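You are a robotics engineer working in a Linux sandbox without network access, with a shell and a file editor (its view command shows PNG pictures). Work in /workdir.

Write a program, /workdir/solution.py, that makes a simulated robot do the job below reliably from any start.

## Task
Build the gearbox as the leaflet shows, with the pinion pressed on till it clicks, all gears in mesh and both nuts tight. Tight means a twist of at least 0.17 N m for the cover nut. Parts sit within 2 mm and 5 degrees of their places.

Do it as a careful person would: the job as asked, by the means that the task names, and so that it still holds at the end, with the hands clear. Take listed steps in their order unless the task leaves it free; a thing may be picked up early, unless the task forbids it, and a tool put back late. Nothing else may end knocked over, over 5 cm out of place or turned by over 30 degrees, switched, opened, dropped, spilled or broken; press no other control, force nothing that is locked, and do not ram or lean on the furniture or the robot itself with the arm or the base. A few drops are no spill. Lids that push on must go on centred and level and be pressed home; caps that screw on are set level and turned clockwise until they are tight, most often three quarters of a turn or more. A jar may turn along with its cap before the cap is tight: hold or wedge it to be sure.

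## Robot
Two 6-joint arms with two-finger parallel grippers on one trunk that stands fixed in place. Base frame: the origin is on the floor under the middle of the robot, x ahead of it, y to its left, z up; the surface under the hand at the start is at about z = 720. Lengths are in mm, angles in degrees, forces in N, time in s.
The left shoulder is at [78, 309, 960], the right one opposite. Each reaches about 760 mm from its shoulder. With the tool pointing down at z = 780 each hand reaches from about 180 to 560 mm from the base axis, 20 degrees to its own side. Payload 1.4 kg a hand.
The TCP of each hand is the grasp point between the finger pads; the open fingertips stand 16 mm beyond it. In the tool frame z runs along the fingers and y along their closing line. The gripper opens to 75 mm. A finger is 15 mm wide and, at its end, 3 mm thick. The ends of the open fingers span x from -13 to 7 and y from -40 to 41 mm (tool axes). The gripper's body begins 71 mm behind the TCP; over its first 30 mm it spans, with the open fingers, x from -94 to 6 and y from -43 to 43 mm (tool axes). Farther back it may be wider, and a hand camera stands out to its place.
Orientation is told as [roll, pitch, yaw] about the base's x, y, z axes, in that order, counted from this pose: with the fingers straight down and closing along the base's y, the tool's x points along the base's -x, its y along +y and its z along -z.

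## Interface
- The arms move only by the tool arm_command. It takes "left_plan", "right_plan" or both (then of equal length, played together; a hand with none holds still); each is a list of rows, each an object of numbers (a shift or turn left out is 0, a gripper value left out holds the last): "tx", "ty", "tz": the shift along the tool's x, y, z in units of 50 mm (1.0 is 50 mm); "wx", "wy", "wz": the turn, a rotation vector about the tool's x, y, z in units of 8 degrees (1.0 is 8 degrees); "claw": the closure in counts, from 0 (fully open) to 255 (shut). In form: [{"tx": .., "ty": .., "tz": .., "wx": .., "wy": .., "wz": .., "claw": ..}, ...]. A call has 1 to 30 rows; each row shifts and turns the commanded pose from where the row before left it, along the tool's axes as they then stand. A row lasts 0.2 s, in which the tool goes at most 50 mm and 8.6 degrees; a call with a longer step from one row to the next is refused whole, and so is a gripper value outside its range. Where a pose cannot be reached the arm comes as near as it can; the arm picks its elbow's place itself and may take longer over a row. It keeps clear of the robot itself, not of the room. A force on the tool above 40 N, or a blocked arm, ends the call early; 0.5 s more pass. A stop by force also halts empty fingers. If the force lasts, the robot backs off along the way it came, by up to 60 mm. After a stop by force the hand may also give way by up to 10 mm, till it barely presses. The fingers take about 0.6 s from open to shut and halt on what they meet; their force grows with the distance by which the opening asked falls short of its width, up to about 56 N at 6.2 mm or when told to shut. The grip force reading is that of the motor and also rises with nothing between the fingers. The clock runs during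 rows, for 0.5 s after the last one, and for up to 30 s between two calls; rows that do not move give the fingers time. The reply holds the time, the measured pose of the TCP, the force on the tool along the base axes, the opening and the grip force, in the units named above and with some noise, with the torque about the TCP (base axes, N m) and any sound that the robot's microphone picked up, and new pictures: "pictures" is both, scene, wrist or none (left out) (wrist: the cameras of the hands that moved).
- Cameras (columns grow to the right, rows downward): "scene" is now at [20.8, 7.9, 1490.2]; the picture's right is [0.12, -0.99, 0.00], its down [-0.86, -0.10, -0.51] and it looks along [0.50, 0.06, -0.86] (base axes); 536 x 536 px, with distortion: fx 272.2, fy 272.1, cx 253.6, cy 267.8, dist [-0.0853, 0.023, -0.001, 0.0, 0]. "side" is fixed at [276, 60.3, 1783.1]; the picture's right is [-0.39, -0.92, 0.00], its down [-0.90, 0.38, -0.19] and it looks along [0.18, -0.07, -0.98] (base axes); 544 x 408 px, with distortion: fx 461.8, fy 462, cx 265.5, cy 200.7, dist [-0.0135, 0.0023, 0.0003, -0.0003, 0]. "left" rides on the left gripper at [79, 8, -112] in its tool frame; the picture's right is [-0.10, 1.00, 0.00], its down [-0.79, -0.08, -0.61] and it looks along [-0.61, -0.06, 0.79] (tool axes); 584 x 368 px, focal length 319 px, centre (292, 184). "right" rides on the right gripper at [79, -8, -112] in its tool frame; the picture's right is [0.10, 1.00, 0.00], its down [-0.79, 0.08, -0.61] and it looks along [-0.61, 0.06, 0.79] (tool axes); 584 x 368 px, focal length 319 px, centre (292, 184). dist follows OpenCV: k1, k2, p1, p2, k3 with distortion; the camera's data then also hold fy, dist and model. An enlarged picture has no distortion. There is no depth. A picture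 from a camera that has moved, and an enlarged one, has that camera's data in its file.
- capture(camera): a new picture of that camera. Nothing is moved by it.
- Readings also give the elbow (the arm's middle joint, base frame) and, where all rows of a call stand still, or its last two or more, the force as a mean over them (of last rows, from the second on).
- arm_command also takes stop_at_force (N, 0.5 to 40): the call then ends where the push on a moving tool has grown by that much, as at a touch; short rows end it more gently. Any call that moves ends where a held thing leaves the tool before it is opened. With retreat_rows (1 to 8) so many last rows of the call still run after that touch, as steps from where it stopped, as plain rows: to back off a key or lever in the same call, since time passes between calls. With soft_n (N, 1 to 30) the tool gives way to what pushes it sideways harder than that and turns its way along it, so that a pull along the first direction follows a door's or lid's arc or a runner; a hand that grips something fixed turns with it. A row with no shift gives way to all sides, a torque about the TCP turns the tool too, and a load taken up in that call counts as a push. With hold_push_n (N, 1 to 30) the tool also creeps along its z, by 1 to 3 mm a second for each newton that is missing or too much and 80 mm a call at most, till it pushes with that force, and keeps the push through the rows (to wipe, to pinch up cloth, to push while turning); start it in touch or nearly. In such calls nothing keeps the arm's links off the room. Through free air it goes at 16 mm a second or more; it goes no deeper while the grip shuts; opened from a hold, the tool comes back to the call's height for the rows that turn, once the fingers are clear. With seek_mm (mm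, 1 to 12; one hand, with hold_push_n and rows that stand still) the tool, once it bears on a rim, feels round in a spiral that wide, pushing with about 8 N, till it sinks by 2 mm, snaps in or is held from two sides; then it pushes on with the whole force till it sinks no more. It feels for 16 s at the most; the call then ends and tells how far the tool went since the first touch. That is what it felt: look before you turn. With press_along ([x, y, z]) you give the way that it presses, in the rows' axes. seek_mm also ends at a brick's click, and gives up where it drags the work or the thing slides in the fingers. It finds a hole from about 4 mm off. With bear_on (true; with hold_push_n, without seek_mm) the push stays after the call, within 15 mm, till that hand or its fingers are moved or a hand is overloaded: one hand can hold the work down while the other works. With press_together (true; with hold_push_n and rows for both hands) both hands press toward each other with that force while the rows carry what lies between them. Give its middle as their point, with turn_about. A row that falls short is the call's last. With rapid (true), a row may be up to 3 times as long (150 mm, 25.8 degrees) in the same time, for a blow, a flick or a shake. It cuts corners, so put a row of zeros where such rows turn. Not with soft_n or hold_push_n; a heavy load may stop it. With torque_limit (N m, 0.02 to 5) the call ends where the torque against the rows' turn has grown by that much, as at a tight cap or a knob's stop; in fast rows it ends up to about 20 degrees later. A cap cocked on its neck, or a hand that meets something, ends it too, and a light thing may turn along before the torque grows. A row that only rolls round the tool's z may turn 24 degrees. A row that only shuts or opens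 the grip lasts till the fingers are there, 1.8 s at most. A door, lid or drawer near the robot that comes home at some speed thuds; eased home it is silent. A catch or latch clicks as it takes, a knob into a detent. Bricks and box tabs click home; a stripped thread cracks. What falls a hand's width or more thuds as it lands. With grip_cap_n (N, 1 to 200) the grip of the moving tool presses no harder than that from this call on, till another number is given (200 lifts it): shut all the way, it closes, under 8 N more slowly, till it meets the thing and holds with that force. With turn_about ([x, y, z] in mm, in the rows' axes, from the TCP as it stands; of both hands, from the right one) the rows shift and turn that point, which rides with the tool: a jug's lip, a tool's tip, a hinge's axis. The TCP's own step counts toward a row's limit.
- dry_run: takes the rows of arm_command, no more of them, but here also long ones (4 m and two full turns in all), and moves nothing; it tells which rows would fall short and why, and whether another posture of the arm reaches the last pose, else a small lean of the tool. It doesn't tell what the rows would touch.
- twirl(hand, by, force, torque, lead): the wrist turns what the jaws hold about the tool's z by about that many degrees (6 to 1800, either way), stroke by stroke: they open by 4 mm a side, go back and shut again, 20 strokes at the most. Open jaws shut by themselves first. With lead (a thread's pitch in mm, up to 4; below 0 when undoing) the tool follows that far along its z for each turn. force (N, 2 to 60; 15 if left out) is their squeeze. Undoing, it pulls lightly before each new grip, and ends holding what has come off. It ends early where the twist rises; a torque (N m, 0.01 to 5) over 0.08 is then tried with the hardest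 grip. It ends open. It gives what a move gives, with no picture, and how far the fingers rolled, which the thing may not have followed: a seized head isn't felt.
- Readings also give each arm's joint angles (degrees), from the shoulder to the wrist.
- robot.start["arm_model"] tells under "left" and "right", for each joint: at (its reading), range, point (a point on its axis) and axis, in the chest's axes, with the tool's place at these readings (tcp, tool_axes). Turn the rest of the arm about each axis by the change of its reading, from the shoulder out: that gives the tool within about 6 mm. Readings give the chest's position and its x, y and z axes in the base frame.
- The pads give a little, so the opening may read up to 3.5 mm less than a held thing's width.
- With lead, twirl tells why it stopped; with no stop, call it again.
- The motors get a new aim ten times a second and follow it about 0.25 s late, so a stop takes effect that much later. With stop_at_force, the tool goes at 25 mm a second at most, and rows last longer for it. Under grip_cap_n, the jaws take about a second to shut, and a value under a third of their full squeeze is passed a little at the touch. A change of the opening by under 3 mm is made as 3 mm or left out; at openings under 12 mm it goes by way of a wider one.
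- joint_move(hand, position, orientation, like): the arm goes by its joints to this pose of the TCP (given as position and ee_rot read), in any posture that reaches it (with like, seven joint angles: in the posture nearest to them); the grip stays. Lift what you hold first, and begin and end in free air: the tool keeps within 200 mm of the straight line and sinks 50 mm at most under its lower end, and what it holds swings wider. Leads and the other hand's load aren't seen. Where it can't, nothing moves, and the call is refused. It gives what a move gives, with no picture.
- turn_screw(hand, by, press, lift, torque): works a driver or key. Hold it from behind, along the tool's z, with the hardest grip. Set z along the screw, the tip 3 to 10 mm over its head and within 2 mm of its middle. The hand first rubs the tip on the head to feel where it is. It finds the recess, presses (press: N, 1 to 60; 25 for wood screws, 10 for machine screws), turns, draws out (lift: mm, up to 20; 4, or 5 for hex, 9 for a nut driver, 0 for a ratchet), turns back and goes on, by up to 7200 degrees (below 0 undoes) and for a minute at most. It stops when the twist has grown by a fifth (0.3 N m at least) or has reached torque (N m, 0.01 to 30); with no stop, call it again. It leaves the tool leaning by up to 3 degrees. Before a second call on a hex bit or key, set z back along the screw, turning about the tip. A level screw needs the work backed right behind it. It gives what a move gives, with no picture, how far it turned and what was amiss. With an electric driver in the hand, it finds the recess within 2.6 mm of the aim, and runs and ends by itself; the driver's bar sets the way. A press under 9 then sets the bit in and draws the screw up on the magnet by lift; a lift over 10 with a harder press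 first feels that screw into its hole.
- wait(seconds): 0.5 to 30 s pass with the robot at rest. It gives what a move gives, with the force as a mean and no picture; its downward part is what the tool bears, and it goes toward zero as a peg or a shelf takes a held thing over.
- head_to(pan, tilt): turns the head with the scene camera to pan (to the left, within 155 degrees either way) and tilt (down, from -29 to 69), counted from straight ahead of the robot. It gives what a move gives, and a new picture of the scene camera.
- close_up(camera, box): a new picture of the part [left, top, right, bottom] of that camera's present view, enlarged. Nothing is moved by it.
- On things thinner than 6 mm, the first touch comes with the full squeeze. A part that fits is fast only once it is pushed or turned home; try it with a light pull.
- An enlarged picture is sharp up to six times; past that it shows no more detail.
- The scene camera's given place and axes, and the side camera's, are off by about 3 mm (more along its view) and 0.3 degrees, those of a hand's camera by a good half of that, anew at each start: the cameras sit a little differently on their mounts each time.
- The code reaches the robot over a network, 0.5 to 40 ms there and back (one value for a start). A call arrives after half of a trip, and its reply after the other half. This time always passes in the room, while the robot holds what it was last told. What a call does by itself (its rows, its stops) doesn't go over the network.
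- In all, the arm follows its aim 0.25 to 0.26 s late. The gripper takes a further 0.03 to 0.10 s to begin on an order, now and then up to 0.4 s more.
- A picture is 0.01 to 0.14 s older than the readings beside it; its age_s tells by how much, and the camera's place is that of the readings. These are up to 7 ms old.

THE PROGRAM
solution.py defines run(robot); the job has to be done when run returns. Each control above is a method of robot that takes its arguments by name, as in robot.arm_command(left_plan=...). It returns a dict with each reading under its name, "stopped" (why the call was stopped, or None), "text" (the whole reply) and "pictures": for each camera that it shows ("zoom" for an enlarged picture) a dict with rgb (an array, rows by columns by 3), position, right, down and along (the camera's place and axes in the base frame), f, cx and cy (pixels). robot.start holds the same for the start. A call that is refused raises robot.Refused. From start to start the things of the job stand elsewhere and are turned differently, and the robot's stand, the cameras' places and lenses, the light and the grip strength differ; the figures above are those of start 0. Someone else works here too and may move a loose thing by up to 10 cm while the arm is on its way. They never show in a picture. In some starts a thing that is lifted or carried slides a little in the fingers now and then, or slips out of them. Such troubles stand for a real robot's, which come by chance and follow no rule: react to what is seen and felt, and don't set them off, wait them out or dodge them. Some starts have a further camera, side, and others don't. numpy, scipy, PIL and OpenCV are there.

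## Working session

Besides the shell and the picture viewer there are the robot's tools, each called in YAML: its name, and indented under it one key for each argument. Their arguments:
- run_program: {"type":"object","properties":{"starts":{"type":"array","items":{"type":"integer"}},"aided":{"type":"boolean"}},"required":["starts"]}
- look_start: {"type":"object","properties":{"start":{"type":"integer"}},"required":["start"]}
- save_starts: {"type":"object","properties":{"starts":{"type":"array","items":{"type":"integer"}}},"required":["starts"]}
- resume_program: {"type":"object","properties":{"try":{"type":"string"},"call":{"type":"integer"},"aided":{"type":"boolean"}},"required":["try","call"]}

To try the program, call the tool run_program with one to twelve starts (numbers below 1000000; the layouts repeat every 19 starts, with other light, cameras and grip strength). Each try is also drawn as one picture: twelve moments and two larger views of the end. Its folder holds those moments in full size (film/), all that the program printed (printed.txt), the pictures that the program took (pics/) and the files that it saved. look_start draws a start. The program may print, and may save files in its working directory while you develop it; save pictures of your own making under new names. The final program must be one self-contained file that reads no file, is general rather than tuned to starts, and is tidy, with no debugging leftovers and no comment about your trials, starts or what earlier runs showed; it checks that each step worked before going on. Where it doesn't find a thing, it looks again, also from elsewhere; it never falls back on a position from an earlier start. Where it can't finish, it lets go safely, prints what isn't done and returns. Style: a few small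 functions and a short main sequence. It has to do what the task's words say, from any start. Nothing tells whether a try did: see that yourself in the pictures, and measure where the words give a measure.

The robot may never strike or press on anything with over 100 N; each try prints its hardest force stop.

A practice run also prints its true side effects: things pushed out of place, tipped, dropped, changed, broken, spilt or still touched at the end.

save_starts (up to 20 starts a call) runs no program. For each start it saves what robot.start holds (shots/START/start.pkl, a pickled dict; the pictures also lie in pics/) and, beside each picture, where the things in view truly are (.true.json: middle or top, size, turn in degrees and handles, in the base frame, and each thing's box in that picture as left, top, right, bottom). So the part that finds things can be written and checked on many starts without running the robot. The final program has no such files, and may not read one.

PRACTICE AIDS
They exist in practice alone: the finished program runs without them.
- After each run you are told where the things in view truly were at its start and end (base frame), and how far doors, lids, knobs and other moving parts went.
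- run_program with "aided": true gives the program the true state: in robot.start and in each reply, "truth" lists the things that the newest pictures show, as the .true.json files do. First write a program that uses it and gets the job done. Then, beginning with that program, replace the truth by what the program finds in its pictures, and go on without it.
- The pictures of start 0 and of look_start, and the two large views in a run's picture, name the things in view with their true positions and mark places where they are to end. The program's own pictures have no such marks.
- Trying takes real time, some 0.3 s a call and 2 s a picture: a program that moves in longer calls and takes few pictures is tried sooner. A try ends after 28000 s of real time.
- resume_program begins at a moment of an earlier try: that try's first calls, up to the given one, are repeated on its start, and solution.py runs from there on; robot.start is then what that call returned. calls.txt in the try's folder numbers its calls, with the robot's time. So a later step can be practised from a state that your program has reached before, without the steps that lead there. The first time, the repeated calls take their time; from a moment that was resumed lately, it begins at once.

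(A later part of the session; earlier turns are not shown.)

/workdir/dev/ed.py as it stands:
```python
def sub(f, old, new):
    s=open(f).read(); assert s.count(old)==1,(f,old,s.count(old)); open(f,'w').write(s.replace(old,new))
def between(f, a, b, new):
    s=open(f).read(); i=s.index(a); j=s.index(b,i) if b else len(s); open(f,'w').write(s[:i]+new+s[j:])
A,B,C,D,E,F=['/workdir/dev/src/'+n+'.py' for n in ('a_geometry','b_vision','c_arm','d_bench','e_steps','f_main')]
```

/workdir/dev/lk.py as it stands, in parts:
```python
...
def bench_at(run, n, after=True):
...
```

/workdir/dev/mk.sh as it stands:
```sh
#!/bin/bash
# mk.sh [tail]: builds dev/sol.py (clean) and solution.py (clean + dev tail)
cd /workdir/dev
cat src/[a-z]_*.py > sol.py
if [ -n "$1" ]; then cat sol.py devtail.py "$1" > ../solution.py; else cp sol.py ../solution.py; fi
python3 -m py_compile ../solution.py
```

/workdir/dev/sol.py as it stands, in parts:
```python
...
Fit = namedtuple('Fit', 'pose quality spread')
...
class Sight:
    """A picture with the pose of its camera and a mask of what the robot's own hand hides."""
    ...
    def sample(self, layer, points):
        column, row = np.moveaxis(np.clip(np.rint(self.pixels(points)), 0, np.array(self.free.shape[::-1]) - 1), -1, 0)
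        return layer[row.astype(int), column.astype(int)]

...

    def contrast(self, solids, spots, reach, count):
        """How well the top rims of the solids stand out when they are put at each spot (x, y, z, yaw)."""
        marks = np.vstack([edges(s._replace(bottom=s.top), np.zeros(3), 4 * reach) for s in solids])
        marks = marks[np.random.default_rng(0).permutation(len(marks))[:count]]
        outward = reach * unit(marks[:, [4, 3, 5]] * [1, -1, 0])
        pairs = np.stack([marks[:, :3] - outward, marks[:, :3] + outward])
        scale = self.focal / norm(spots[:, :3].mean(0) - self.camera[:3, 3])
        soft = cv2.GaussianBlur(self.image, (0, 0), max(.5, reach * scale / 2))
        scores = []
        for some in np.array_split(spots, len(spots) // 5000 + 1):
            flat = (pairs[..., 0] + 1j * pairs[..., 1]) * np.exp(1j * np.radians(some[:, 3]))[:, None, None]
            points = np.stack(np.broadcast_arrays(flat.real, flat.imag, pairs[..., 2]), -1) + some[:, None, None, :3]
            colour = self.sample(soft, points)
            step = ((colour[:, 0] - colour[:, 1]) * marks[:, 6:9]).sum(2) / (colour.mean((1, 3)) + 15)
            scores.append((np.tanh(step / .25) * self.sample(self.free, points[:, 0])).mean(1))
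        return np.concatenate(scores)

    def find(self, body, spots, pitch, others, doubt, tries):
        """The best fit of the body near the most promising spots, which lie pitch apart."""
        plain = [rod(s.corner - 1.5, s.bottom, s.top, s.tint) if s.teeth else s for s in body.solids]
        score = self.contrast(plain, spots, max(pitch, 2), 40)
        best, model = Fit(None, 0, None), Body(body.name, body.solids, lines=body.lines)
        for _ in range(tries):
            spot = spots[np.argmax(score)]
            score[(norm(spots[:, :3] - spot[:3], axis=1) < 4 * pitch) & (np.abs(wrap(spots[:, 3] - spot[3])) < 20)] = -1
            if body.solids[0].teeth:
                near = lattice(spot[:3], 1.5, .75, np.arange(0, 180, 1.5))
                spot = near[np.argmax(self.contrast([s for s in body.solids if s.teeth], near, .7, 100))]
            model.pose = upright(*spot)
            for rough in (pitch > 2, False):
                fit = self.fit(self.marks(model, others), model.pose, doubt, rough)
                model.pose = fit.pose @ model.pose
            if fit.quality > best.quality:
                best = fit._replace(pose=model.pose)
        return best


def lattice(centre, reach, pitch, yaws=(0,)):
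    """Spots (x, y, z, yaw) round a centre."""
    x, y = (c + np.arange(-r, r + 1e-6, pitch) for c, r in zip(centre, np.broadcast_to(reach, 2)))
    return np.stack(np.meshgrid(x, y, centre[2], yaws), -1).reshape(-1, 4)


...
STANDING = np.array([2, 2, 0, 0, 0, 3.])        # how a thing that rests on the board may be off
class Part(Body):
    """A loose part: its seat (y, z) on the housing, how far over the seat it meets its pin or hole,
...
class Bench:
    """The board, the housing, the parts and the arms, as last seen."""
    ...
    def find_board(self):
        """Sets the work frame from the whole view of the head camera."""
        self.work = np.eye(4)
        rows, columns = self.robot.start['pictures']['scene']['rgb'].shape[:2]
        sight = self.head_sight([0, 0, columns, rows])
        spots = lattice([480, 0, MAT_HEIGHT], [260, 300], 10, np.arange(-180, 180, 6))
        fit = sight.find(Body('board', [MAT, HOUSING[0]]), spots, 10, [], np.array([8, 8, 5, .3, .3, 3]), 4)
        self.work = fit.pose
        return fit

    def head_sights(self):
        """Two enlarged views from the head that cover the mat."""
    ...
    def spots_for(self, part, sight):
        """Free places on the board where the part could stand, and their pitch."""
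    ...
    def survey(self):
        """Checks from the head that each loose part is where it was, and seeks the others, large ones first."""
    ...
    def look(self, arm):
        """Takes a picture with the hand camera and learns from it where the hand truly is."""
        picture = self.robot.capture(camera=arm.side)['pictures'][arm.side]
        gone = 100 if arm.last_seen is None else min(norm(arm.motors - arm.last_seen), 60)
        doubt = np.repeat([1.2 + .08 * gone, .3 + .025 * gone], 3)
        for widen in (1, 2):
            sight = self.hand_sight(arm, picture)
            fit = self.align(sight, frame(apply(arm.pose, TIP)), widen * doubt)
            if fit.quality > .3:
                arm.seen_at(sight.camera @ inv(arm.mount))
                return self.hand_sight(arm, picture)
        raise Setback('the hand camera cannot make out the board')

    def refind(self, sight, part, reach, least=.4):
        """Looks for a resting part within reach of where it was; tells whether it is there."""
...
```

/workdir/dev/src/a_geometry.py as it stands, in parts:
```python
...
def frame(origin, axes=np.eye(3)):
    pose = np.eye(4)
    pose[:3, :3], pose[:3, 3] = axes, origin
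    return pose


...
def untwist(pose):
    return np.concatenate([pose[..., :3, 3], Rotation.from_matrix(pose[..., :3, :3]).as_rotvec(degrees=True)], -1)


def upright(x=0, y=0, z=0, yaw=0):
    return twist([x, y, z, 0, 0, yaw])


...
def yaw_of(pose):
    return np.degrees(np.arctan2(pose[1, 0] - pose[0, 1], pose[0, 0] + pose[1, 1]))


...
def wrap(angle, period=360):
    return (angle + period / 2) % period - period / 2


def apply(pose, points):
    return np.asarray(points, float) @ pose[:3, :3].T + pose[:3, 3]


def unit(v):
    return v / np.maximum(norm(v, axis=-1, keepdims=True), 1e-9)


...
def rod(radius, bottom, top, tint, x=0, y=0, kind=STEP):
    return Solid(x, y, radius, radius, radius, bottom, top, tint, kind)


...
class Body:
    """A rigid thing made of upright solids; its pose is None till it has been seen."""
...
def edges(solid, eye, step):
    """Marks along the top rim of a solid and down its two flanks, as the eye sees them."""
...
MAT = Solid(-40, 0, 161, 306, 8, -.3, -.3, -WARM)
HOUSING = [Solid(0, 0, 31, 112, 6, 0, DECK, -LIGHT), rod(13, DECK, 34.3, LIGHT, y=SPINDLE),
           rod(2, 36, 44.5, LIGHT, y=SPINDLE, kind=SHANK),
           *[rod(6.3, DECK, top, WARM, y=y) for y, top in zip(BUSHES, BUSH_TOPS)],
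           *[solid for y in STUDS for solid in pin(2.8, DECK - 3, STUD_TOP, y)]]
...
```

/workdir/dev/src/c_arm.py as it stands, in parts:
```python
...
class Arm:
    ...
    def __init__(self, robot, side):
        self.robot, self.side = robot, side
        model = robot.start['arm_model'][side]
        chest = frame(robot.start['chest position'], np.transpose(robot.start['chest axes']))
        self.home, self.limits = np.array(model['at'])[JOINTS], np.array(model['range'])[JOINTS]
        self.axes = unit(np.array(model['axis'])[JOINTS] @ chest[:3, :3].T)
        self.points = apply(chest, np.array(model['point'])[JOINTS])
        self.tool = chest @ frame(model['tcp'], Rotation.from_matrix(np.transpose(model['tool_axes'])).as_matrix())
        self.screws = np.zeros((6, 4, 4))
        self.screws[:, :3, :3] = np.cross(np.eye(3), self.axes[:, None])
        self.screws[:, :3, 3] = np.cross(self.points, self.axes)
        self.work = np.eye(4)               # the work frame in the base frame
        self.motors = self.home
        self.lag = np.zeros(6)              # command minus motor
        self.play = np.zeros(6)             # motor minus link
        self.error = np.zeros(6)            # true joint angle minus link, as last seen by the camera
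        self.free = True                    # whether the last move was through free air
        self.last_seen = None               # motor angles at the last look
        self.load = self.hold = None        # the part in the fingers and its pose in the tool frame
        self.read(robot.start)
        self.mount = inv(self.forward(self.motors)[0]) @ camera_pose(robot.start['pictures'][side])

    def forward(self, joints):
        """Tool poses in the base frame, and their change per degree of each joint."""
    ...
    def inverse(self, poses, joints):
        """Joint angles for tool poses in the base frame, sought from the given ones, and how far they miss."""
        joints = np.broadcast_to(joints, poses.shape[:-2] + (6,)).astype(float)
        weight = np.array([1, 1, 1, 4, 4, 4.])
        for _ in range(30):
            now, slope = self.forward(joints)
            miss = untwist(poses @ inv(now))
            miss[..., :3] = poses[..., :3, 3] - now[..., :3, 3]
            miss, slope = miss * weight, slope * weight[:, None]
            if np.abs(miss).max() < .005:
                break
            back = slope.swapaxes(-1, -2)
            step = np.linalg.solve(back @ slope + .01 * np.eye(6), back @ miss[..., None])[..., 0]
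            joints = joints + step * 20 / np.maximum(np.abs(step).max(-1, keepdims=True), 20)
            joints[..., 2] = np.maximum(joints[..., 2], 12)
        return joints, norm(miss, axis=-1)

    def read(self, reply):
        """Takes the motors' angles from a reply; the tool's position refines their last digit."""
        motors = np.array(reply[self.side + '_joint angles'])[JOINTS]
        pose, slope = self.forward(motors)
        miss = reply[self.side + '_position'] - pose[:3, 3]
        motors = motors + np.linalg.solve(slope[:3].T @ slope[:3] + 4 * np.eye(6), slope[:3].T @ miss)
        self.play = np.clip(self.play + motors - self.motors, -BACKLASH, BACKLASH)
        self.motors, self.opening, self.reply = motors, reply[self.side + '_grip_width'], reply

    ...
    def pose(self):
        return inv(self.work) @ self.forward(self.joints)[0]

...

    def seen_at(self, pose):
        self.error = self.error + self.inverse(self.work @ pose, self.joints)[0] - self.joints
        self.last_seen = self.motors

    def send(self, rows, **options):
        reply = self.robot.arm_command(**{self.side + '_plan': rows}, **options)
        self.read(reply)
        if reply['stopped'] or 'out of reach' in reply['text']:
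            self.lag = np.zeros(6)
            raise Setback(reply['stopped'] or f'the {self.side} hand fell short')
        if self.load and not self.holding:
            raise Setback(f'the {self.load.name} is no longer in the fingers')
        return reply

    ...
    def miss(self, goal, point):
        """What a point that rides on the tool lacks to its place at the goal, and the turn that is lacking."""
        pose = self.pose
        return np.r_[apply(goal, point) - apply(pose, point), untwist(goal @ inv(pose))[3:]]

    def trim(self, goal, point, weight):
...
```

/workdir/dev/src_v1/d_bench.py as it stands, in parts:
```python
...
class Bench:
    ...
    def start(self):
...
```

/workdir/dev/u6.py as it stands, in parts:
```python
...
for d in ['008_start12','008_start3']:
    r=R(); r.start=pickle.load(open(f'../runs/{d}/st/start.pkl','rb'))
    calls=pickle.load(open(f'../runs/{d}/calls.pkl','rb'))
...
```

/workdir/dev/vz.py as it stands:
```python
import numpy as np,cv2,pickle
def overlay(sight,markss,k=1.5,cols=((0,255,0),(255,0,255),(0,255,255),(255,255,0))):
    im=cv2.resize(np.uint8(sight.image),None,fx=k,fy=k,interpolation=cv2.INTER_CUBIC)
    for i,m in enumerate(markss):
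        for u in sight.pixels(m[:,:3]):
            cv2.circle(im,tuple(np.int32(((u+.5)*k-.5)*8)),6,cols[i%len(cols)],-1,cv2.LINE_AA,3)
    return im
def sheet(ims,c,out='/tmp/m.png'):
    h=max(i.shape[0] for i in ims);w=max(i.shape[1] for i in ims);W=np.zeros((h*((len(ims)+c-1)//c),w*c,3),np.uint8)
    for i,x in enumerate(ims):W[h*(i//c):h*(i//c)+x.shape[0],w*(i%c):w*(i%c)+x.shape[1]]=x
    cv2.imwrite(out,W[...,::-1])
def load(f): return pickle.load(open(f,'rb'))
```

```bash
cd /workdir/dev; cp -r src src_v2; python3 - <<'EOF'
from ed import *
sub(A, '''def upright(x=0''', '''def gap(pose, goal):
    """The shift and the turn that lead from a pose to a goal, along the axes in which both are given."""
    return np.concatenate([(goal - pose)[..., :3, 3], untwist(goal @ inv(pose))[..., 3:]], -1)


def upright(x=0''')
sub(C, '''            miss = untwist(poses @ inv(now))
            miss[..., :3] = poses[..., :3, 3] - now[..., :3, 3]
            miss, slope = miss * weight, slope * weight[:, None]
''', '''            miss, slope = gap(now, poses) * weight, slope * weight[:, None]
''')
sub(C, '''        self.error = np.zeros(6)            # true joint angle minus link, as last seen by the camera
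''', '''        self.error = np.zeros(6)            # true joint angle minus link, as far as the camera has shown
        self.doubt = np.diag(np.repeat([2., 5], [6, 3]) ** 2)       # covariance of these errors and of a shift of the arm
''')
sub(C, '''        self.last_seen = None               # motor angles at the last look
''', '''        self.gone = 100                     # how far the joints have turned since the last look
''')
sub(C, '''        self.motors, self.opening, self.reply = motors''', '''        self.gone += norm(motors - self.motors)
        self.motors, self.opening, self.reply = motors''')
between(C, '    def seen_at', '    def send', '''    def seen_at(self, pose):
        """Shares what the camera shows between the joints' errors and a shift of the whole arm (a Kalman step)."""
        self.doubt = self.doubt + np.diag(np.repeat([.05, .5], [6, 3]) ** 2) * (1 + self.gone / 10)
        effect = np.c_[self.forward(self.joints)[1], np.eye(6, 3)]
        gain = self.doubt @ effect.T @ inv(effect @ self.doubt @ effect.T + 1e-4 * np.eye(6))
        for _ in range(3):
            change = gain @ gap(self.forward(self.joints)[0], self.work @ pose)
            self.error, self.work = self.error + change[:6], frame(-change[6:]) @ self.work
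        self.doubt, self.gone = self.doubt - gain @ effect @ self.doubt, 0

''')
sub(C, '''        pose = self.pose
        return np.r_[apply(goal, point) - apply(pose, point), untwist(goal @ inv(pose))[3:]]
''', '''        return gap(self.pose @ frame(point), goal @ frame(point))
''')
sub(D, '''        gone = 100 if arm.last_seen is None else min(norm(arm.motors - arm.last_seen), 60)
        doubt = np.repeat([1.2 + .08 * gone, .3 + .025 * gone], 3)
''', '''        doubt = np.repeat([1.2, .3] + np.array([.08, .025]) * min(arm.gone, 60), 3)
''')
EOF
grep -n "gap" src/*.py | head -20; ./mk.sh x0.py; grep -nE "blue|=====" ../runs/026_start26/dev.log | cut -c1-150 | sed -n 1,60p
```

```text
src/a_geometry.py:35:def gap(pose, goal):
src/a_geometry.py:142:        first = 0 if solid.teeth == 12 else .5          # unturned, a small gear has a tooth on +y and a wheel a gap
src/c_arm.py:85:            miss, slope = gap(now, poses) * weight, slope * weight[:, None]
src/c_arm.py:133:            change = gain @ gap(self.forward(self.joints)[0], self.work @ pose)
src/c_arm.py:238:        return gap(self.pose @ frame(point), goal @ frame(point))
src/d_bench.py:205:    def gaps(self, poses, opening, but):
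src/d_bench.py:206:        """The least gap between the hand at each pose and each solid on the bench."""
src/d_bench.py:209:        gaps = []
src/d_bench.py:213:                gap = np.full(near.shape + (len(body.solids),), 20, np.float32)
src/d_bench.py:214:                gap[near] = body.distance(points[near])
src/d_bench.py:215:                gaps.append(gap.min(1))
src/d_bench.py:216:        return np.hstack(gaps)
src/d_bench.py:232:            gaps = self.gaps(poses[able], opening, part)
src/d_bench.py:233:            cost[able] += (np.maximum(6 - gaps, 0) ** 2).sum(1) / 5 + np.where(gaps.min(1) < .3, 100, 0)
src/e_steps.py:65:    """The nearest yaw at which a gear's teeth stand over the gaps of the gear that drives it."""
6:    seek blue gear [  60.31 -255.2     2.     -0.      0.    148.15]
20:===== pinion left tilt 25 heading -20
68:===== axle right tilt 18 heading 45
121:===== axle right tilt 18 heading 45
172:===== axle right tilt 18 heading 40
245:===== white gear right tilt 18 heading 10
293:===== yellow gear left tilt 25 heading -15
350:===== red gear left tilt 30 heading -25
407:===== blue gear right tilt 18 heading 0
414:    refind blue gear q0.74 [  59.93 -255.01    2.     -0.     -0.    169.7 ] 
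417:    refind blue gear q0.38 [  57.91 -256.58    2.     -0.     -0.    174.53] NOT THERE
418:SETBACK in pick the blue gear is not where it was
423:    refind blue gear q0.58 [  60.32 -255.17    2.     -0.      0.    158.78] 
434:===== blue gear right tilt 18 heading 0
439:    refind blue gear q0.41 [  58.18 -256.63    2.      0.     -0.     58.55] 
442:    refind blue gear q0.36 [  57.83 -256.3     2.      0.     -0.    153.48] NOT THERE
443:SETBACK in pick the blue gear is not where it was
448:    refind blue gear q0.58 [  60.33 -255.15    2.     -0.      0.    137.64] 
459:===== blue gear right tilt 18 heading 0
464:    refind blue gear q0.38 [  58.06 -253.08    2.     -0.     -0.    121.74] NOT THERE
465:SETBACK in pick the blue gear is not where it was
470:    refind blue gear q0.58 [  60.34 -255.15    2.     -0.     -0.     74.09] 
481:===== blue gear right tilt 18 heading 0
486:    refind blue gear q0.74 [  60.13 -255.03    2.     -0.     -0.    169.76] 
489:    refind blue gear q0.38 [  57.88 -256.32    2.      0.     -0.     58.32] NOT THERE
490:SETBACK in pick the blue gear is not where it was
495:    refind blue gear q0.58 [  60.34 -255.15    2.     -0.      0.    169.38] 
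506:===== blue gear right tilt 18 heading 0
511:    refind blue gear q0.75 [  60.16 -254.98    2.     -0.     -0.    169.65] 
514:    refind blue gear q0.38 [  57.91 -256.3     2.      0.     -0.    174.82] NOT THERE
515:SETBACK in pick the blue gear is not where it was
520:    refind blue gear q0.58 [  60.3  -255.16    2.     -0.      0.    148.23] 
531:===== blue gear right tilt 18 heading 0
536:    refind blue gear q0.73 [  60.08 -255.02    2.     -0.     -0.    169.62] 
539:    refind blue gear q0.39 [  57.82 -256.35    2.      0.     -0.    111.25] NOT THERE
540:SETBACK in pick the blue gear is not where it was
```

```bash
cd /workdir/dev; cat u3.py; cat u7.py; ls ../shots | head -50; cat > u13.py <<'EOF'
"""refind over all logged pick looks: error against the nominal place"""
import sys,re; sys.path.insert(0,'/workdir/dev')
from lk import *
import time
np.set_printoptions(precision=2,suppress=True,linewidth=200)
rng=np.random.default_rng(0); res={}
t0=time.time()
for run in sys.argv[1:]:
    n=None; phase=''
    for l in open('/workdir/runs/%s/dev.log'%run):
        if l.startswith('--'): phase=l.split()[1]
        m=re.match(r'\[(\d+) \d+\] look',l)
        if m: n=int(m.group(1))
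        m=re.match(r'    refind (.*) q(\S+) \[(.*)\]',l)
        if m and phase=='pick' and n:
            b,a,s,pic=bench_at(run,n); name=m.group(1); at=np.array(m.group(3).split(),float)
            ps=[p for p in b.parts if p.name==name and p.pose is not None and not p.placed]
            p=min(ps,key=lambda p:norm(p.pose[:2,3]-at[:2])); ref=p.pose.copy()
            if not p.racked: p.pose=upright(*rng.normal(size=2)*1.2)@p.pose@upright(yaw=rng.normal()*(5 if p.round else 1))
            f=Sight.find; box=[]
            Sight.find=lambda *x:(box.append(f(*x)),box[-1])[1]
            b.refind(s,p,3); Sight.find=f
            res.setdefault(name,[]).append((norm(box[0].pose[:2,3]-ref[:2,3]),box[0].quality,float(m.group(2)),n)); n=None
for k,v in res.items():
    v=np.array(v); print(k.ljust(12),len(v),'err rms %.2f max %.2f'%(np.sqrt((v[:,0]**2).mean()),v[:,0].max()),'q min %.2f med %.2f'%(v[:,1].min(),np.median(v[:,1])),'logged min %.2f'%v[:,2].min(), 'bad',v[v[:,0]>1.5][:,[0,1,3]].tolist()[:4])
print(time.time()-t0)
EOF
sed -i 's/a.__dict__.update({k:v for k,v in x.items() if k!=.friction.})/a.__dict__.update({k:v for k,v in x.items() if k!="friction"})/' lk.py; python3 u13.py 026_start19 026_start21 026_start26 026_start22
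```

```text
import sys,time; sys.path.insert(0,'/workdir/dev')
from lk import *
from vz import load
np.set_printoptions(precision=1,suppress=True,linewidth=160)
for s in map(int,sys.argv[1:]):
    r=types.SimpleNamespace(start=load(f'../shots/{s}/start.pkl'));P=load(f'../runs/007_start{s}/head.pkl')
    r.close_up=lambda **k:dict(pictures=dict(zoom=P.pop(0)))
    b=Bench(r);t=time.time();f=b.find_board();t1=time.time();S=b.head_sights();t2=time.time();b.survey(S);print(s,'board q%.2f'%f.quality,'t',round(t1-t,1),round(t2-t1,1),round(time.time()-t2,1))
    out=[]
    for p in b.parts:
        doubt = STANDING * [1, 1, 0, 0, 0, 1] * (1 if p.round else 2)
        tq=max(x.fit(x.marks(p,b.bodies),p.pose,doubt*.2).quality for x in S); fq=0
        for x in S:
            spots,pitch=b.spots_for(p,x)
            if len(spots): fq=max(fq,x.find(p,spots,pitch,b.bodies,doubt,4).quality)
        out.append('%s %.2f/%.2f'%(p.name[:4],tq,fq))
    print(' | '.join(out))
import sys,json,time; sys.path.insert(0,'/workdir/dev')
from lk import *
def nominal(s, upto=0):
    st=pickle.load(open('/workdir/shots/%d/start.pkl'%s,'rb')); b=Bench(types.SimpleNamespace(start=st))
    tr=json.load(open('/workdir/shots/%d/pics/000_scene.true.json'%s)); tr=tr if isinstance(tr,list) else tr['things']
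    h=[t for t in tr if 'housing' in t['name']][0]; b.work=upright(*h['centre'][:2],740)
    for a in b.arms: a.work=b.work
    pl=[(65,170),(-125,100),(-125,55),(-125,10),(-25,-175),(55,255),(-30,190),(60,-255),(-45,262),(-45,-262),(-135,-175),(-135,255),(-135,195)]
    for i,(p,x) in enumerate(zip(b.parts,pl)):
        p.pose=upright(*x,p.stand) if i>=upto else p.seat.copy(); p.placed=i<upto
    return b
if __name__=='__main__':
  for s in (0,3,5,18,1,7,12,2):
    b=nominal(s,13); print('start',s,b.work[:2,3])
    for p in b.parts[11:]:
        for a in b.arms:
            row=[]
            for tilt in (0,10,18,25,30,35,40):
                H=np.arange(-180,181,5); poses=np.array([p.seat@hand_at([0,0,4],h,tilt) for h in H])
                c=b.effort(a,poses,35,p); ok=c<3
                row.append('%d:%s'%(tilt,'%d..%d(%d)'%(H[ok].min(),H[ok].max(),5*ok.sum()-5) if ok.any() else '-'))
            print('   ',p.seat[1,3],a.side[0],*row)
0
1
10
11
12
13
14
15
16
17
18
2
3
4
5
6
7
8
9
pinion       14 err rms 0.35 max 0.67 q min 0.64 med 0.71 logged min 0.64 bad []
axle         45 err rms 1.62 max 5.63 q min 0.28 med 0.71 logged min 0.36 bad [[4.944714649564719, 0.44023447294636003, 162.0], [5.028637995431958, 0.2922866579100735, 164.0], [3.8419766044844383, 0.5283835114141499, 180.0], [4.466557100951153, 0.36070568450864227, 182.0]]
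white gear   10 err rms 1.88 max 5.93 q min 0.04 med 0.71 logged min 0.04 bad [[5.928742926262742, 0.04179445789848081, 146.0]]
yellow gear  9 err rms 0.14 max 0.20 q min 0.57 med 0.64 logged min 0.57 bad []
red gear     10 err rms 0.14 max 0.21 q min 0.52 med 0.62 logged min 0.52 bad []
blue gear    18 err rms 1.12 max 2.62 q min 0.37 med 0.69 logged min 0.31 bad [[2.5451998013821004, 0.38849682454637047, 248.0], [2.5432447407677206, 0.4056756318467989, 276.0], [2.617202031517771, 0.39325027869305845, 296.0]]
pillar       12 err rms 1.72 max 4.39 q min 0.29 med 0.65 logged min 0.53 bad [[3.9673476891876893, 0.2854635507295022, 264.0], [4.392897118489869, 0.5328476206825254, 296.0]]
cover        6 err rms 0.17 max 0.29 q min 0.52 med 0.66 logged min 0.52 bad []
nut          12 err rms 0.29 max 0.70 q min 0.56 med 0.70 logged min 0.55 bad []
15.781239748001099
```

```bash
cd /workdir/dev; python3 - <<'EOF'
from ed import *
between(B, '    def contrast', 'def lattice', '''    def contrast(self, solids, spots, reach, count):
        """How well the outlines of the solids stand out when they are put at each spot (x, y, z, yaw)."""
        rims = [edges(s._replace(bottom=s.top), np.zeros(3), 4 * reach) for s in solids]
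        marks = np.vstack([np.c_[rim, np.full(len(rim), s.top - s.bottom)] for s, rim in zip(solids, rims)])
        marks = marks[np.random.default_rng(0).permutation(len(marks))[:count]]
        rim, outward = marks[:, :2] @ [1, 1j], reach * unit(marks[:, 3:5]) @ [-1j, 1]
        scale = self.focal / norm(spots[:, :3].mean(0) - self.camera[:3, 3])
        soft = cv2.GaussianBlur(self.image, (0, 0), max(.5, reach * scale / 2))
        scores = []
        for some in np.array_split(spots, len(spots) // 5000 + 1):
            place, turn = some[:, :2] @ [[1], [1j]], np.exp(1j * np.radians(some[:, 3:]))
            front = (outward * turn / (self.camera[:2, 3] @ [1, 1j] - place)).real > 0
            flat = place + turn * np.stack([rim - outward, rim + outward])[:, None]
            points = np.stack(np.broadcast_arrays(flat.real, flat.imag, some[:, 2:3] + marks[:, 2] - front * marks[:, 10]), -1)
            colour = self.sample(soft, points)
            step = ((colour[0] - colour[1]) * marks[:, 6:9]).sum(2) / (colour.mean((0, 3)) + 15)
            scores.append((np.tanh(step / .25) * self.sample(self.free, points[0])).mean(1))
        return np.concatenate(scores)

    def find(self, body, spots, pitch, others, doubt, tries):
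        """The best fit of the body near the most promising spots, which lie pitch apart, or near its last pose."""
        plain = [rod(s.corner - 1.5, s.bottom, s.top, s.tint) if s.teeth else s for s in body.solids]
        toothed = [s._replace(bottom=s.top) for s in body.solids if s.teeth]
        score = self.contrast(plain, spots, max(pitch, 2), 40)
        chosen = [] if body.pose is None else [np.r_[body.pose[:3, 3], yaw_of(body.pose)]]
        for _ in range(tries):
            chosen.append(spots[np.argmax(score)])
            score[(norm(spots[:, :3] - chosen[-1][:3], axis=1) < 3 * pitch) & (np.abs(wrap(spots[:, 3] - chosen[-1][3])) < 20)] = -1
        best, model = Fit(None, 0, None), Body(body.name, body.solids, lines=body.lines)
        for spot in chosen:
            if toothed:
                near = lattice(spot[:3], 1.5, .75, np.arange(0, 180, 1.5))
                spot = near[np.argmax(self.contrast(toothed, near, .7, 100))]
            model.pose = upright(*spot)
            for rough in (not toothed, False):
                fit = self.fit(self.marks(model, others), model.pose, doubt, rough)
                model.pose = fit.pose @ model.pose
            if fit.quality > best.quality:
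                best = fit._replace(pose=model.pose)
        return best


''')
EOF
./mk.sh x0.py; python3 u13.py 026_start19 026_start21 026_start26 026_start22
```

```text
pinion       14 err rms 0.35 max 0.67 q min 0.64 med 0.72 logged min 0.64 bad []
axle         45 err rms 0.97 max 4.72 q min 0.52 med 0.71 logged min 0.36 bad [[1.8255351123592793, 0.6145095040172839, 162.0], [2.3431431099868685, 0.6401762304480448, 164.0], [2.0263267962203844, 0.704949402068033, 172.0], [2.0282268089828017, 0.6600842019749353, 180.0]]
white gear   10 err rms 1.88 max 5.93 q min 0.04 med 0.71 logged min 0.04 bad [[5.928742926262742, 0.04179445789848081, 146.0]]
yellow gear  9 err rms 0.12 max 0.20 q min 0.57 med 0.64 logged min 0.57 bad []
red gear     10 err rms 0.15 max 0.24 q min 0.52 med 0.62 logged min 0.52 bad []
blue gear    18 err rms 0.93 max 2.62 q min 0.54 med 0.71 logged min 0.31 bad [[2.6191067244553508, 0.6656059462231709, 231.0], [2.4722523410595203, 0.6768330343991574, 258.0]]
pillar       12 err rms 0.20 max 0.37 q min 0.59 med 0.65 logged min 0.53 bad []
cover        6 err rms 0.18 max 0.31 q min 0.52 med 0.66 logged min 0.52 bad []
nut          12 err rms 0.29 max 0.69 q min 0.56 med 0.70 logged min 0.55 bad []
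26.747831106185913
```

```bash
cd /workdir/dev; cat > u3.py <<'EOF'
import sys,time,glob; sys.path.insert(0,'/workdir/dev')
from lk import *
from vz import load
np.set_printoptions(precision=1,suppress=True,linewidth=160)
PL=[(65,170),(-125,100),(-125,55),(-125,10),(-25,-175),(55,255),(-30,190),(60,-255),(-45,262),(-45,-262),(-135,-175),(-135,255),(-135,195)]
def head(f):
    d=f.split('/lk/')[0]; b=Bench(types.SimpleNamespace(start=load(d+'/st/start.pkl'))); st,S=load(f); b.work=st['work']
    for p,x in zip(b.parts,st['parts']): p.__dict__.update(x)
    return b,[Sight(dict(rgb=im,f=f,cx=c[0]+.5,cy=c[1]+.5),cam) for im,cam,f,c in S]
def cases():
    for s in (1,3,4,7,11,15):
        r=types.SimpleNamespace(start=load(f'../shots/{s}/start.pkl'));P=load(f'../runs/007_start{s}/head.pkl')
        r.close_up=lambda **k:dict(pictures=dict(zoom=P.pop(0)))
        b=Bench(r); b.find_board(); yield s,b,b.head_sights()
    for d in sorted(glob.glob('/workdir/runs/0[2-9]*')):
        f=sorted(glob.glob(d+'/lk/head_00*'))
        if f: yield (d[-11:],*head(f[0]))
if __name__=='__main__':
  for s,b,S in cases():
    t=time.time(); b.park=lambda a:0; b.head_sights=lambda:S; b.survey(); out=[]
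    for p,x in zip(b.parts,PL):
        if p.pose is None: out.append(p.name[:4]+' NONE'); continue
        tq=max(y.fit(y.marks(p,b.bodies),p.pose,STANDING*.2).quality for y in S); fq=0
        keep=p.pose; q=Part(p.name,p.solids,(0,0),0,0,0,p.stand)
        for y in S:
            spots,pitch=b.spots_for(q,y)
            if len(spots): fq=max(fq,y.find(q,spots,pitch,b.bodies,STANDING*pitch/2,4).quality)
        out.append('%s %.1f %.2f/%.2f'%(p.name[:3],norm(p.pose[:2,3]-x),tq,fq))
    print(s,round(time.time()-t),'|'.join(out),flush=True)
EOF
timeout 570 python3 u3.py
```

```text
1 37 pin 0.1 0.76/0.57|axl 0.1 0.87/0.00|axl 0.1 0.80/0.00|axl 0.1 0.86/0.00|whi 0.0 0.88/0.15|yel 0.0 0.81/0.12|red 0.1 0.74/0.13|blue NONE|pil 524.1 0.82/0.46|pill NONE|cov 0.1 0.86/0.24|nut 0.2 0.69/0.27|nut 0.2 0.69/0.27
3 35 pin 0.3 0.66/0.23|axl 0.2 0.85/0.00|axl 0.1 0.77/0.00|axl 0.2 0.81/0.00|whi 0.0 0.81/0.13|yel 0.1 0.68/0.11|red 0.2 0.66/0.16|blue NONE|pil 0.1 0.80/0.45|pil 0.1 0.82/0.45|cov 0.1 0.74/0.20|nut 0.3 0.67/0.22|nut 0.3 0.66/0.22
4 32 pin 0.0 0.83/0.34|axl 0.1 0.83/0.00|axl 0.1 0.86/0.00|axl 0.1 0.84/0.00|whi 0.1 0.85/0.17|yel 0.0 0.80/0.41|red  NONE|blue NONE|pil 524.1 0.82/0.48|pill NONE|cov 0.1 0.89/0.22|nut 0.1 0.75/0.38|nut 0.2 0.74/0.38
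7 31 pin 0.1 0.76/0.57|axl 0.1 0.82/0.00|axl 0.1 0.71/0.00|axl 0.1 0.86/0.00|whi 0.1 0.84/0.18|yel 0.1 0.75/0.44|red  NONE|blue NONE|pill NONE|pill NONE|cov 0.1 0.80/0.22|nut 0.1 0.71/0.34|nut 0.1 0.72/0.34
11 30 pin 0.1 0.75/0.64|axl 0.1 0.86/0.00|axl 0.1 0.73/0.00|axl 0.1 0.82/0.00|whi 0.1 0.84/0.34|yel 0.1 0.77/0.39|red  NONE|blue NONE|pill NONE|pill NONE|cov 0.1 0.80/0.22|nut 0.1 0.74/0.37|nut 0.1 0.70/0.37
15 34 pin 0.2 0.70/0.36|axl 0.1 0.90/0.00|axl 0.2 0.86/0.00|axl 0.1 0.91/0.00|whi 0.0 0.81/0.45|yell NONE|red 0.1 0.70/0.42|blue NONE|pil 524.0 0.86/0.49|pill NONE|cov 0.0 0.87/0.26|nut 0.2 0.71/0.37|nut 0.2 0.75/0.37
026_start19 33 pin 0.1 0.84/0.41|axl 0.1 0.86/0.00|axl 0.1 0.82/0.00|axl 0.0 0.87/0.00|whi 0.1 0.88/0.13|yel 0.0 0.84/0.13|red 0.0 0.79/0.14|blue NONE|pil 0.1 0.84/0.44|pil 0.1 0.86/0.44|cov 0.2 0.82/0.25|nut 0.1 0.74/0.22|nut 0.1 0.74/0.22
026_start21 31 pin 0.1 0.77/0.50|axl 0.0 0.80/0.00|axl 0.1 0.84/0.00|axl 0.1 0.80/0.00|whi 0.1 0.83/0.38|yel 0.1 0.77/0.39|red  NONE|blue NONE|pill NONE|pill NONE|cov 0.0 0.82/0.22|nut 0.1 0.75/0.32|nut 0.2 0.70/0.32
026_start22 31 pin 0.1 0.76/0.27|axl 0.2 0.85/0.00|axl 0.1 0.78/0.00|axl 0.1 0.85/0.00|whi 0.1 0.89/0.15|yel 0.0 0.79/0.13|red 0.1 0.75/0.15|blue NONE|pil 0.1 0.89/0.45|pil 0.1 0.84/0.45|cov 0.1 0.83/0.23|nut 0.2 0.70/0.23|nut 0.2 0.71/0.23
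026_start26 29 pin 0.1 0.77/0.27|axl 0.1 0.86/0.00|axl 0.1 0.81/0.00|axl 0.1 0.89/0.00|whi 0.1 0.85/0.16|yel 0.1 0.78/0.44|red  NONE|blue NONE|pill NONE|pill NONE|cov 0.1 0.78/0.22|nut 0.1 0.72/0.36|nut 0.1 0.73/0.36
```

```bash
cd /workdir/dev; cat > u14.py <<'EOF'
"""rank of the true spot in the coarse score"""
from u3 import *
def variants(p):
    plain=[rod(s.corner - 1.5, s.bottom, s.top, s.tint) if s.teeth else s for s in p.solids]
    top=[s._replace(bottom=s.top) for s in plain]
    return {'top':top,'sil':plain,'sil0':plain[:1]+top[1:],'first':plain[:1],'firsttop':top[:1]}
R={}
for s,b,S in cases():
    for p,x in zip(b.parts,PL): p.pose=upright(*x,p.stand)
    for i in (0,4,5,6,7,8,9,11):
        p=b.parts[i]; true=p.pose; p.pose=None
        y=S[int(true[1,3]>0)]; spots,pitch=b.spots_for(p,y); d=norm(spots[:,:2]-true[:2,3],axis=1)
        for k,v in variants(p).items():
          for cnt in (40,):
            sc=y.contrast(v,spots,2,cnt); near=d<6
            R.setdefault((p.name,k,cnt),[]).append((sc[near].max(),sc[~near&(d>12)].max(),d[near][np.argmax(sc[near])]))
        p.pose=true
for k,v in R.items():
    v=np.array(v); print(str(k).ljust(34),'true min %.2f med %.2f'%(v[:,0].min(),np.median(v[:,0])),'margin min %.2f med %.2f'%((v[:,0]-v[:,1]).min(),np.median(v[:,0]-v[:,1])),'off max %.1f med %.1f'%(v[:,2].max(),np.median(v[:,2])))
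EOF
timeout 570 python3 u14.py
```

```text
('pinion', 'top', 40)              true min 0.92 med 0.93 margin min 0.40 med 0.44 off max 0.0 med 0.0
('pinion', 'sil', 40)              true min 0.71 med 0.75 margin min 0.32 med 0.36 off max 0.0 med 0.0
('pinion', 'sil0', 40)             true min 0.71 med 0.75 margin min 0.32 med 0.36 off max 0.0 med 0.0
('pinion', 'first', 40)            true min 0.62 med 0.65 margin min -0.04 med 0.03 off max 2.0 med 2.0
('pinion', 'firsttop', 40)         true min 0.89 med 0.90 margin min 0.25 med 0.27 off max 2.0 med 1.0
('white gear', 'top', 40)          true min 0.66 med 0.75 margin min 0.44 med 0.52 off max 1.0 med 1.0
('white gear', 'sil', 40)          true min 0.41 med 0.45 margin min 0.09 med 0.18 off max 5.0 med 2.2
('white gear', 'sil0', 40)         true min 0.62 med 0.71 margin min 0.42 med 0.49 off max 2.2 med 2.2
('white gear', 'first', 40)        true min 0.76 med 0.82 margin min 0.45 med 0.50 off max 2.2 med 2.2
('white gear', 'firsttop', 40)     true min 0.87 med 0.91 margin min 0.51 med 0.62 off max 1.0 med 1.0
('yellow gear', 'top', 40)         true min 0.72 med 0.78 margin min 0.41 med 0.50 off max 2.2 med 1.0
('yellow gear', 'sil', 40)         true min 0.51 med 0.56 margin min 0.20 med 0.24 off max 3.0 med 2.2
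('yellow gear', 'sil0', 40)        true min 0.72 med 0.78 margin min 0.41 med 0.50 off max 2.2 med 1.0
('yellow gear', 'first', 40)       true min 0.92 med 0.95 margin min 0.66 med 0.68 off max 2.2 med 2.2
('yellow gear', 'firsttop', 40)    true min 0.97 med 0.99 margin min 0.65 med 0.72 off max 1.0 med 1.0
('red gear', 'top', 40)            true min 0.75 med 0.78 margin min 0.44 med 0.49 off max 1.0 med 1.0
('red gear', 'sil', 40)            true min 0.46 med 0.49 margin min 0.17 med 0.22 off max 3.6 med 3.0
('red gear', 'sil0', 40)           true min 0.70 med 0.73 margin min 0.42 med 0.45 off max 2.2 med 1.0
('red gear', 'first', 40)          true min 0.89 med 0.93 margin min 0.67 med 0.72 off max 2.2 med 1.0
('red gear', 'firsttop', 40)       true min 0.97 med 0.99 margin min 0.76 med 0.77 off max 1.0 med 1.0
('blue gear', 'top', 40)           true min 0.42 med 0.45 margin min 0.08 med 0.13 off max 3.2 med 1.4
('blue gear', 'sil', 40)           true min 0.19 med 0.25 margin min -0.08 med -0.04 off max 5.8 med 5.8
('blue gear', 'sil0', 40)          true min 0.38 med 0.42 margin min 0.05 med 0.09 off max 1.4 med 1.4
('blue gear', 'first', 40)         true min 0.89 med 0.90 margin min 0.47 med 0.53 off max 1.4 med 1.4
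('blue gear', 'firsttop', 40)      true min 0.91 med 0.93 margin min 0.45 med 0.51 off max 1.4 med 1.4
('pillar', 'top', 40)              true min 0.74 med 0.80 margin min 0.29 med 0.36 off max 0.0 med 0.0
('pillar', 'sil', 40)              true min 0.36 med 0.41 margin min -0.13 med -0.05 off max 2.0 med 2.0
('pillar', 'sil0', 40)             true min 0.36 med 0.41 margin min -0.13 med -0.05 off max 2.0 med 2.0
('pillar', 'first', 40)            true min 0.03 med 0.11 margin min -0.85 med -0.47 off max 4.5 med 4.5
('pillar', 'firsttop', 40)         true min 0.58 med 0.67 margin min -0.24 med -0.11 off max 0.0 med 0.0
('nut', 'top', 40)                 true min 1.00 med 1.00 margin min 0.49 med 0.54 off max 1.0 med 1.0
('nut', 'sil', 40)                 true min 0.96 med 0.97 margin min 0.43 med 0.50 off max 2.2 med 2.2
('nut', 'sil0', 40)                true min 0.96 med 0.97 margin min 0.43 med 0.50 off max 2.2 med 2.2
('nut', 'first', 40)               true min 0.96 med 0.98 margin min 0.26 med 0.33 off max 2.2 med 2.2
('nut', 'firsttop', 40)            true min 1.00 med 1.00 margin min 0.45 med 0.47 off max 1.0 med 1.0
```

```bash
cd /workdir/dev; python3 - <<'EOF'
from ed import *
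old=open('src_v2/b_vision.py').read()
between(B, '    def contrast', '    def find', old[old.index('    def contrast'):old.index('    def find')])
sub(B, '''        plain = [rod(s.corner - 1.5, s.bottom, s.top, s.tint) if s.teeth else s for s in body.solids]
        toothed = [s._replace(bottom=s.top) for s in body.solids if s.teeth]
        score = self.contrast(plain, spots, max(pitch, 2), 40)
''', '''        bulk, toothed = body.solids[0], [s for s in body.solids if s.teeth]
        bulk = rod(bulk.corner - 1.5, bulk.bottom, bulk.top, bulk.tint) if toothed else bulk
        score = self.contrast([bulk] + [s for s in body.solids if s.top == s.bottom], spots, max(pitch, 2), 40)
''')
sub(D, "[MAT, HOUSING[0]]", "[HOUSING[0], MAT]")
EOF
./mk.sh x0.py; (python3 u13.py 026_start19 026_start21 026_start26 026_start22 > /tmp/u13.txt &) ; timeout 570 python3 u3.py; cat /tmp/u13.txt
```

```text
1 38 pin 0.1 0.76/0.44|axl 0.1 0.87/0.00|axl 0.1 0.80/0.00|axl 0.1 0.86/0.00|whi 0.0 0.88/0.16|yel 0.0 0.81/0.09|red 0.1 0.74/0.10|blu 0.1 0.71/0.10|pil 0.2 0.84/0.43|pil 0.1 0.82/0.43|cov 0.1 0.86/0.31|nut 0.2 0.69/0.27|nut 0.2 0.69/0.27
3 36 pin 0.3 0.66/0.44|axl 0.2 0.85/0.00|axl 0.1 0.77/0.00|axl 0.2 0.81/0.00|whi 0.0 0.81/0.15|yel 0.1 0.68/0.07|red 0.2 0.66/0.12|blu 0.3 0.63/0.09|pil 0.1 0.80/0.41|pil 0.1 0.82/0.41|cov 0.1 0.74/0.27|nut 0.3 0.67/0.22|nut 0.3 0.66/0.22
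4 36 pin 0.0 0.83/0.44|axl 0.1 0.83/0.00|axl 0.1 0.86/0.00|axl 0.1 0.84/0.00|whi 0.1 0.85/0.15|yel 0.0 0.80/0.11|red 0.0 0.77/0.09|blu 0.1 0.72/0.09|pil 0.1 0.81/0.48|pil 0.1 0.82/0.48|cov 0.1 0.89/0.28|nut 0.1 0.75/0.27|nut 0.2 0.74/0.27
7 38 pin 0.1 0.75/0.52|axl 0.1 0.82/0.00|axl 0.1 0.71/0.00|axl 0.1 0.86/0.00|whi 0.1 0.84/0.13|yel 0.1 0.75/0.07|red 0.0 0.77/0.07|blu 0.3 0.59/0.10|pil 0.0 0.81/0.38|pil 0.1 0.77/0.38|cov 0.1 0.80/0.34|nut 0.1 0.71/0.22|nut 0.1 0.72/0.22
11 36 pin 0.1 0.75/0.54|axl 0.1 0.86/0.00|axl 0.1 0.73/0.00|axl 0.1 0.82/0.00|whi 0.1 0.84/0.14|yel 0.1 0.77/0.08|red 0.1 0.73/0.08|blu 0.2 0.63/0.09|pil 0.1 0.78/0.42|pil 0.1 0.80/0.42|cov 0.1 0.80/0.27|nut 0.1 0.74/0.25|nut 0.1 0.70/0.25
15 41 pin 0.2 0.70/0.37|axl 0.1 0.90/0.00|axl 0.2 0.86/0.00|axl 0.1 0.91/0.00|whi 0.0 0.81/0.16|yel 0.2 0.71/0.08|red 0.1 0.70/0.09|blu 0.1 0.69/0.12|pil 0.1 0.88/0.49|pil 0.1 0.86/0.49|cov 0.0 0.87/0.26|nut 0.2 0.71/0.27|nut 0.2 0.75/0.27
026_start19 35 pin 0.1 0.84/0.46|axl 0.1 0.86/0.00|axl 0.1 0.82/0.00|axl 0.0 0.87/0.00|whi 0.1 0.88/0.14|yel 0.0 0.84/0.07|red 0.0 0.79/0.09|blu 0.2 0.69/0.10|pil 0.1 0.84/0.34|pil 0.1 0.86/0.34|cov 0.2 0.82/0.36|nut 0.1 0.74/0.22|nut 0.1 0.74/0.22
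026_start21 36 pin 0.1 0.77/0.39|axl 0.0 0.80/0.00|axl 0.1 0.84/0.00|axl 0.1 0.80/0.00|whi 0.1 0.83/0.13|yel 0.1 0.77/0.09|red 0.1 0.74/0.09|blu 0.3 0.62/0.09|pil 0.1 0.80/0.39|pil 0.0 0.85/0.39|cov 0.0 0.82/0.28|nut 0.1 0.75/0.32|nut 0.2 0.70/0.32
026_start22 36 pin 0.1 0.76/0.52|axl 0.2 0.85/0.00|axl 0.1 0.78/0.00|axl 0.1 0.85/0.00|whi 0.1 0.89/0.11|yel 0.0 0.79/0.08|red 0.1 0.75/0.10|blu 0.1 0.69/0.09|pil 0.1 0.89/0.40|pil 0.1 0.84/0.40|cov 0.1 0.83/0.34|nut 0.2 0.70/0.23|nut 0.2 0.71/0.23
026_start26 38 pin 0.1 0.77/0.52|axl 0.1 0.86/0.00|axl 0.1 0.81/0.00|axl 0.1 0.89/0.00|whi 0.1 0.85/0.13|yel 0.1 0.78/0.09|red 0.1 0.74/0.08|blu 0.4 0.57/0.08|pil 0.1 0.81/0.44|pil 0.0 0.85/0.44|cov 0.1 0.78/0.30|nut 0.1 0.72/0.27|nut 0.1 0.73/0.27
pinion       14 err rms 0.34 max 0.67 q min 0.64 med 0.72 logged min 0.64 bad []
axle         45 err rms 0.72 max 2.34 q min 0.53 med 0.71 logged min 0.36 bad [[1.7874308971108808, 0.6232781290381998, 162.0], [2.3431431099868685, 0.6401762304480448, 164.0], [2.0263267962203844, 0.704949402068033, 172.0], [2.0291676854297287, 0.6596352006372069, 180.0]]
white gear   10 err rms 1.36 max 4.30 q min 0.04 med 0.71 logged min 0.04 bad [[4.301053193888815, 0.0419065719448424, 146.0]]
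yellow gear  9 err rms 0.13 max 0.20 q min 0.56 med 0.65 logged min 0.57 bad []
red gear     10 err rms 0.12 max 0.20 q min 0.52 med 0.62 logged min 0.52 bad []
blue gear    18 err rms 0.93 max 2.62 q min 0.54 med 0.71 logged min 0.31 bad [[2.6191067244553508, 0.6656059462231709, 231.0], [2.463864036447947, 0.6816434318866187, 258.0]]
pillar       12 err rms 0.20 max 0.33 q min 0.59 med 0.66 logged min 0.53 bad []
cover        6 err rms 0.17 max 0.30 q min 0.52 med 0.66 logged min 0.52 bad []
nut          12 err rms 0.29 max 0.69 q min 0.56 med 0.70 logged min 0.55 bad []
25.696849822998047<string>:326: RuntimeWarning: Mean of empty slice.
numpy/_core/_methods.py:136: RuntimeWarning: invalid value encountered in divide
  ret = um.true_divide(
<string>:326: RuntimeWarning: Mean of empty slice.
numpy/_core/_methods.py:136: RuntimeWarning: invalid value encountered in divide
  ret = um.true_divide(
```

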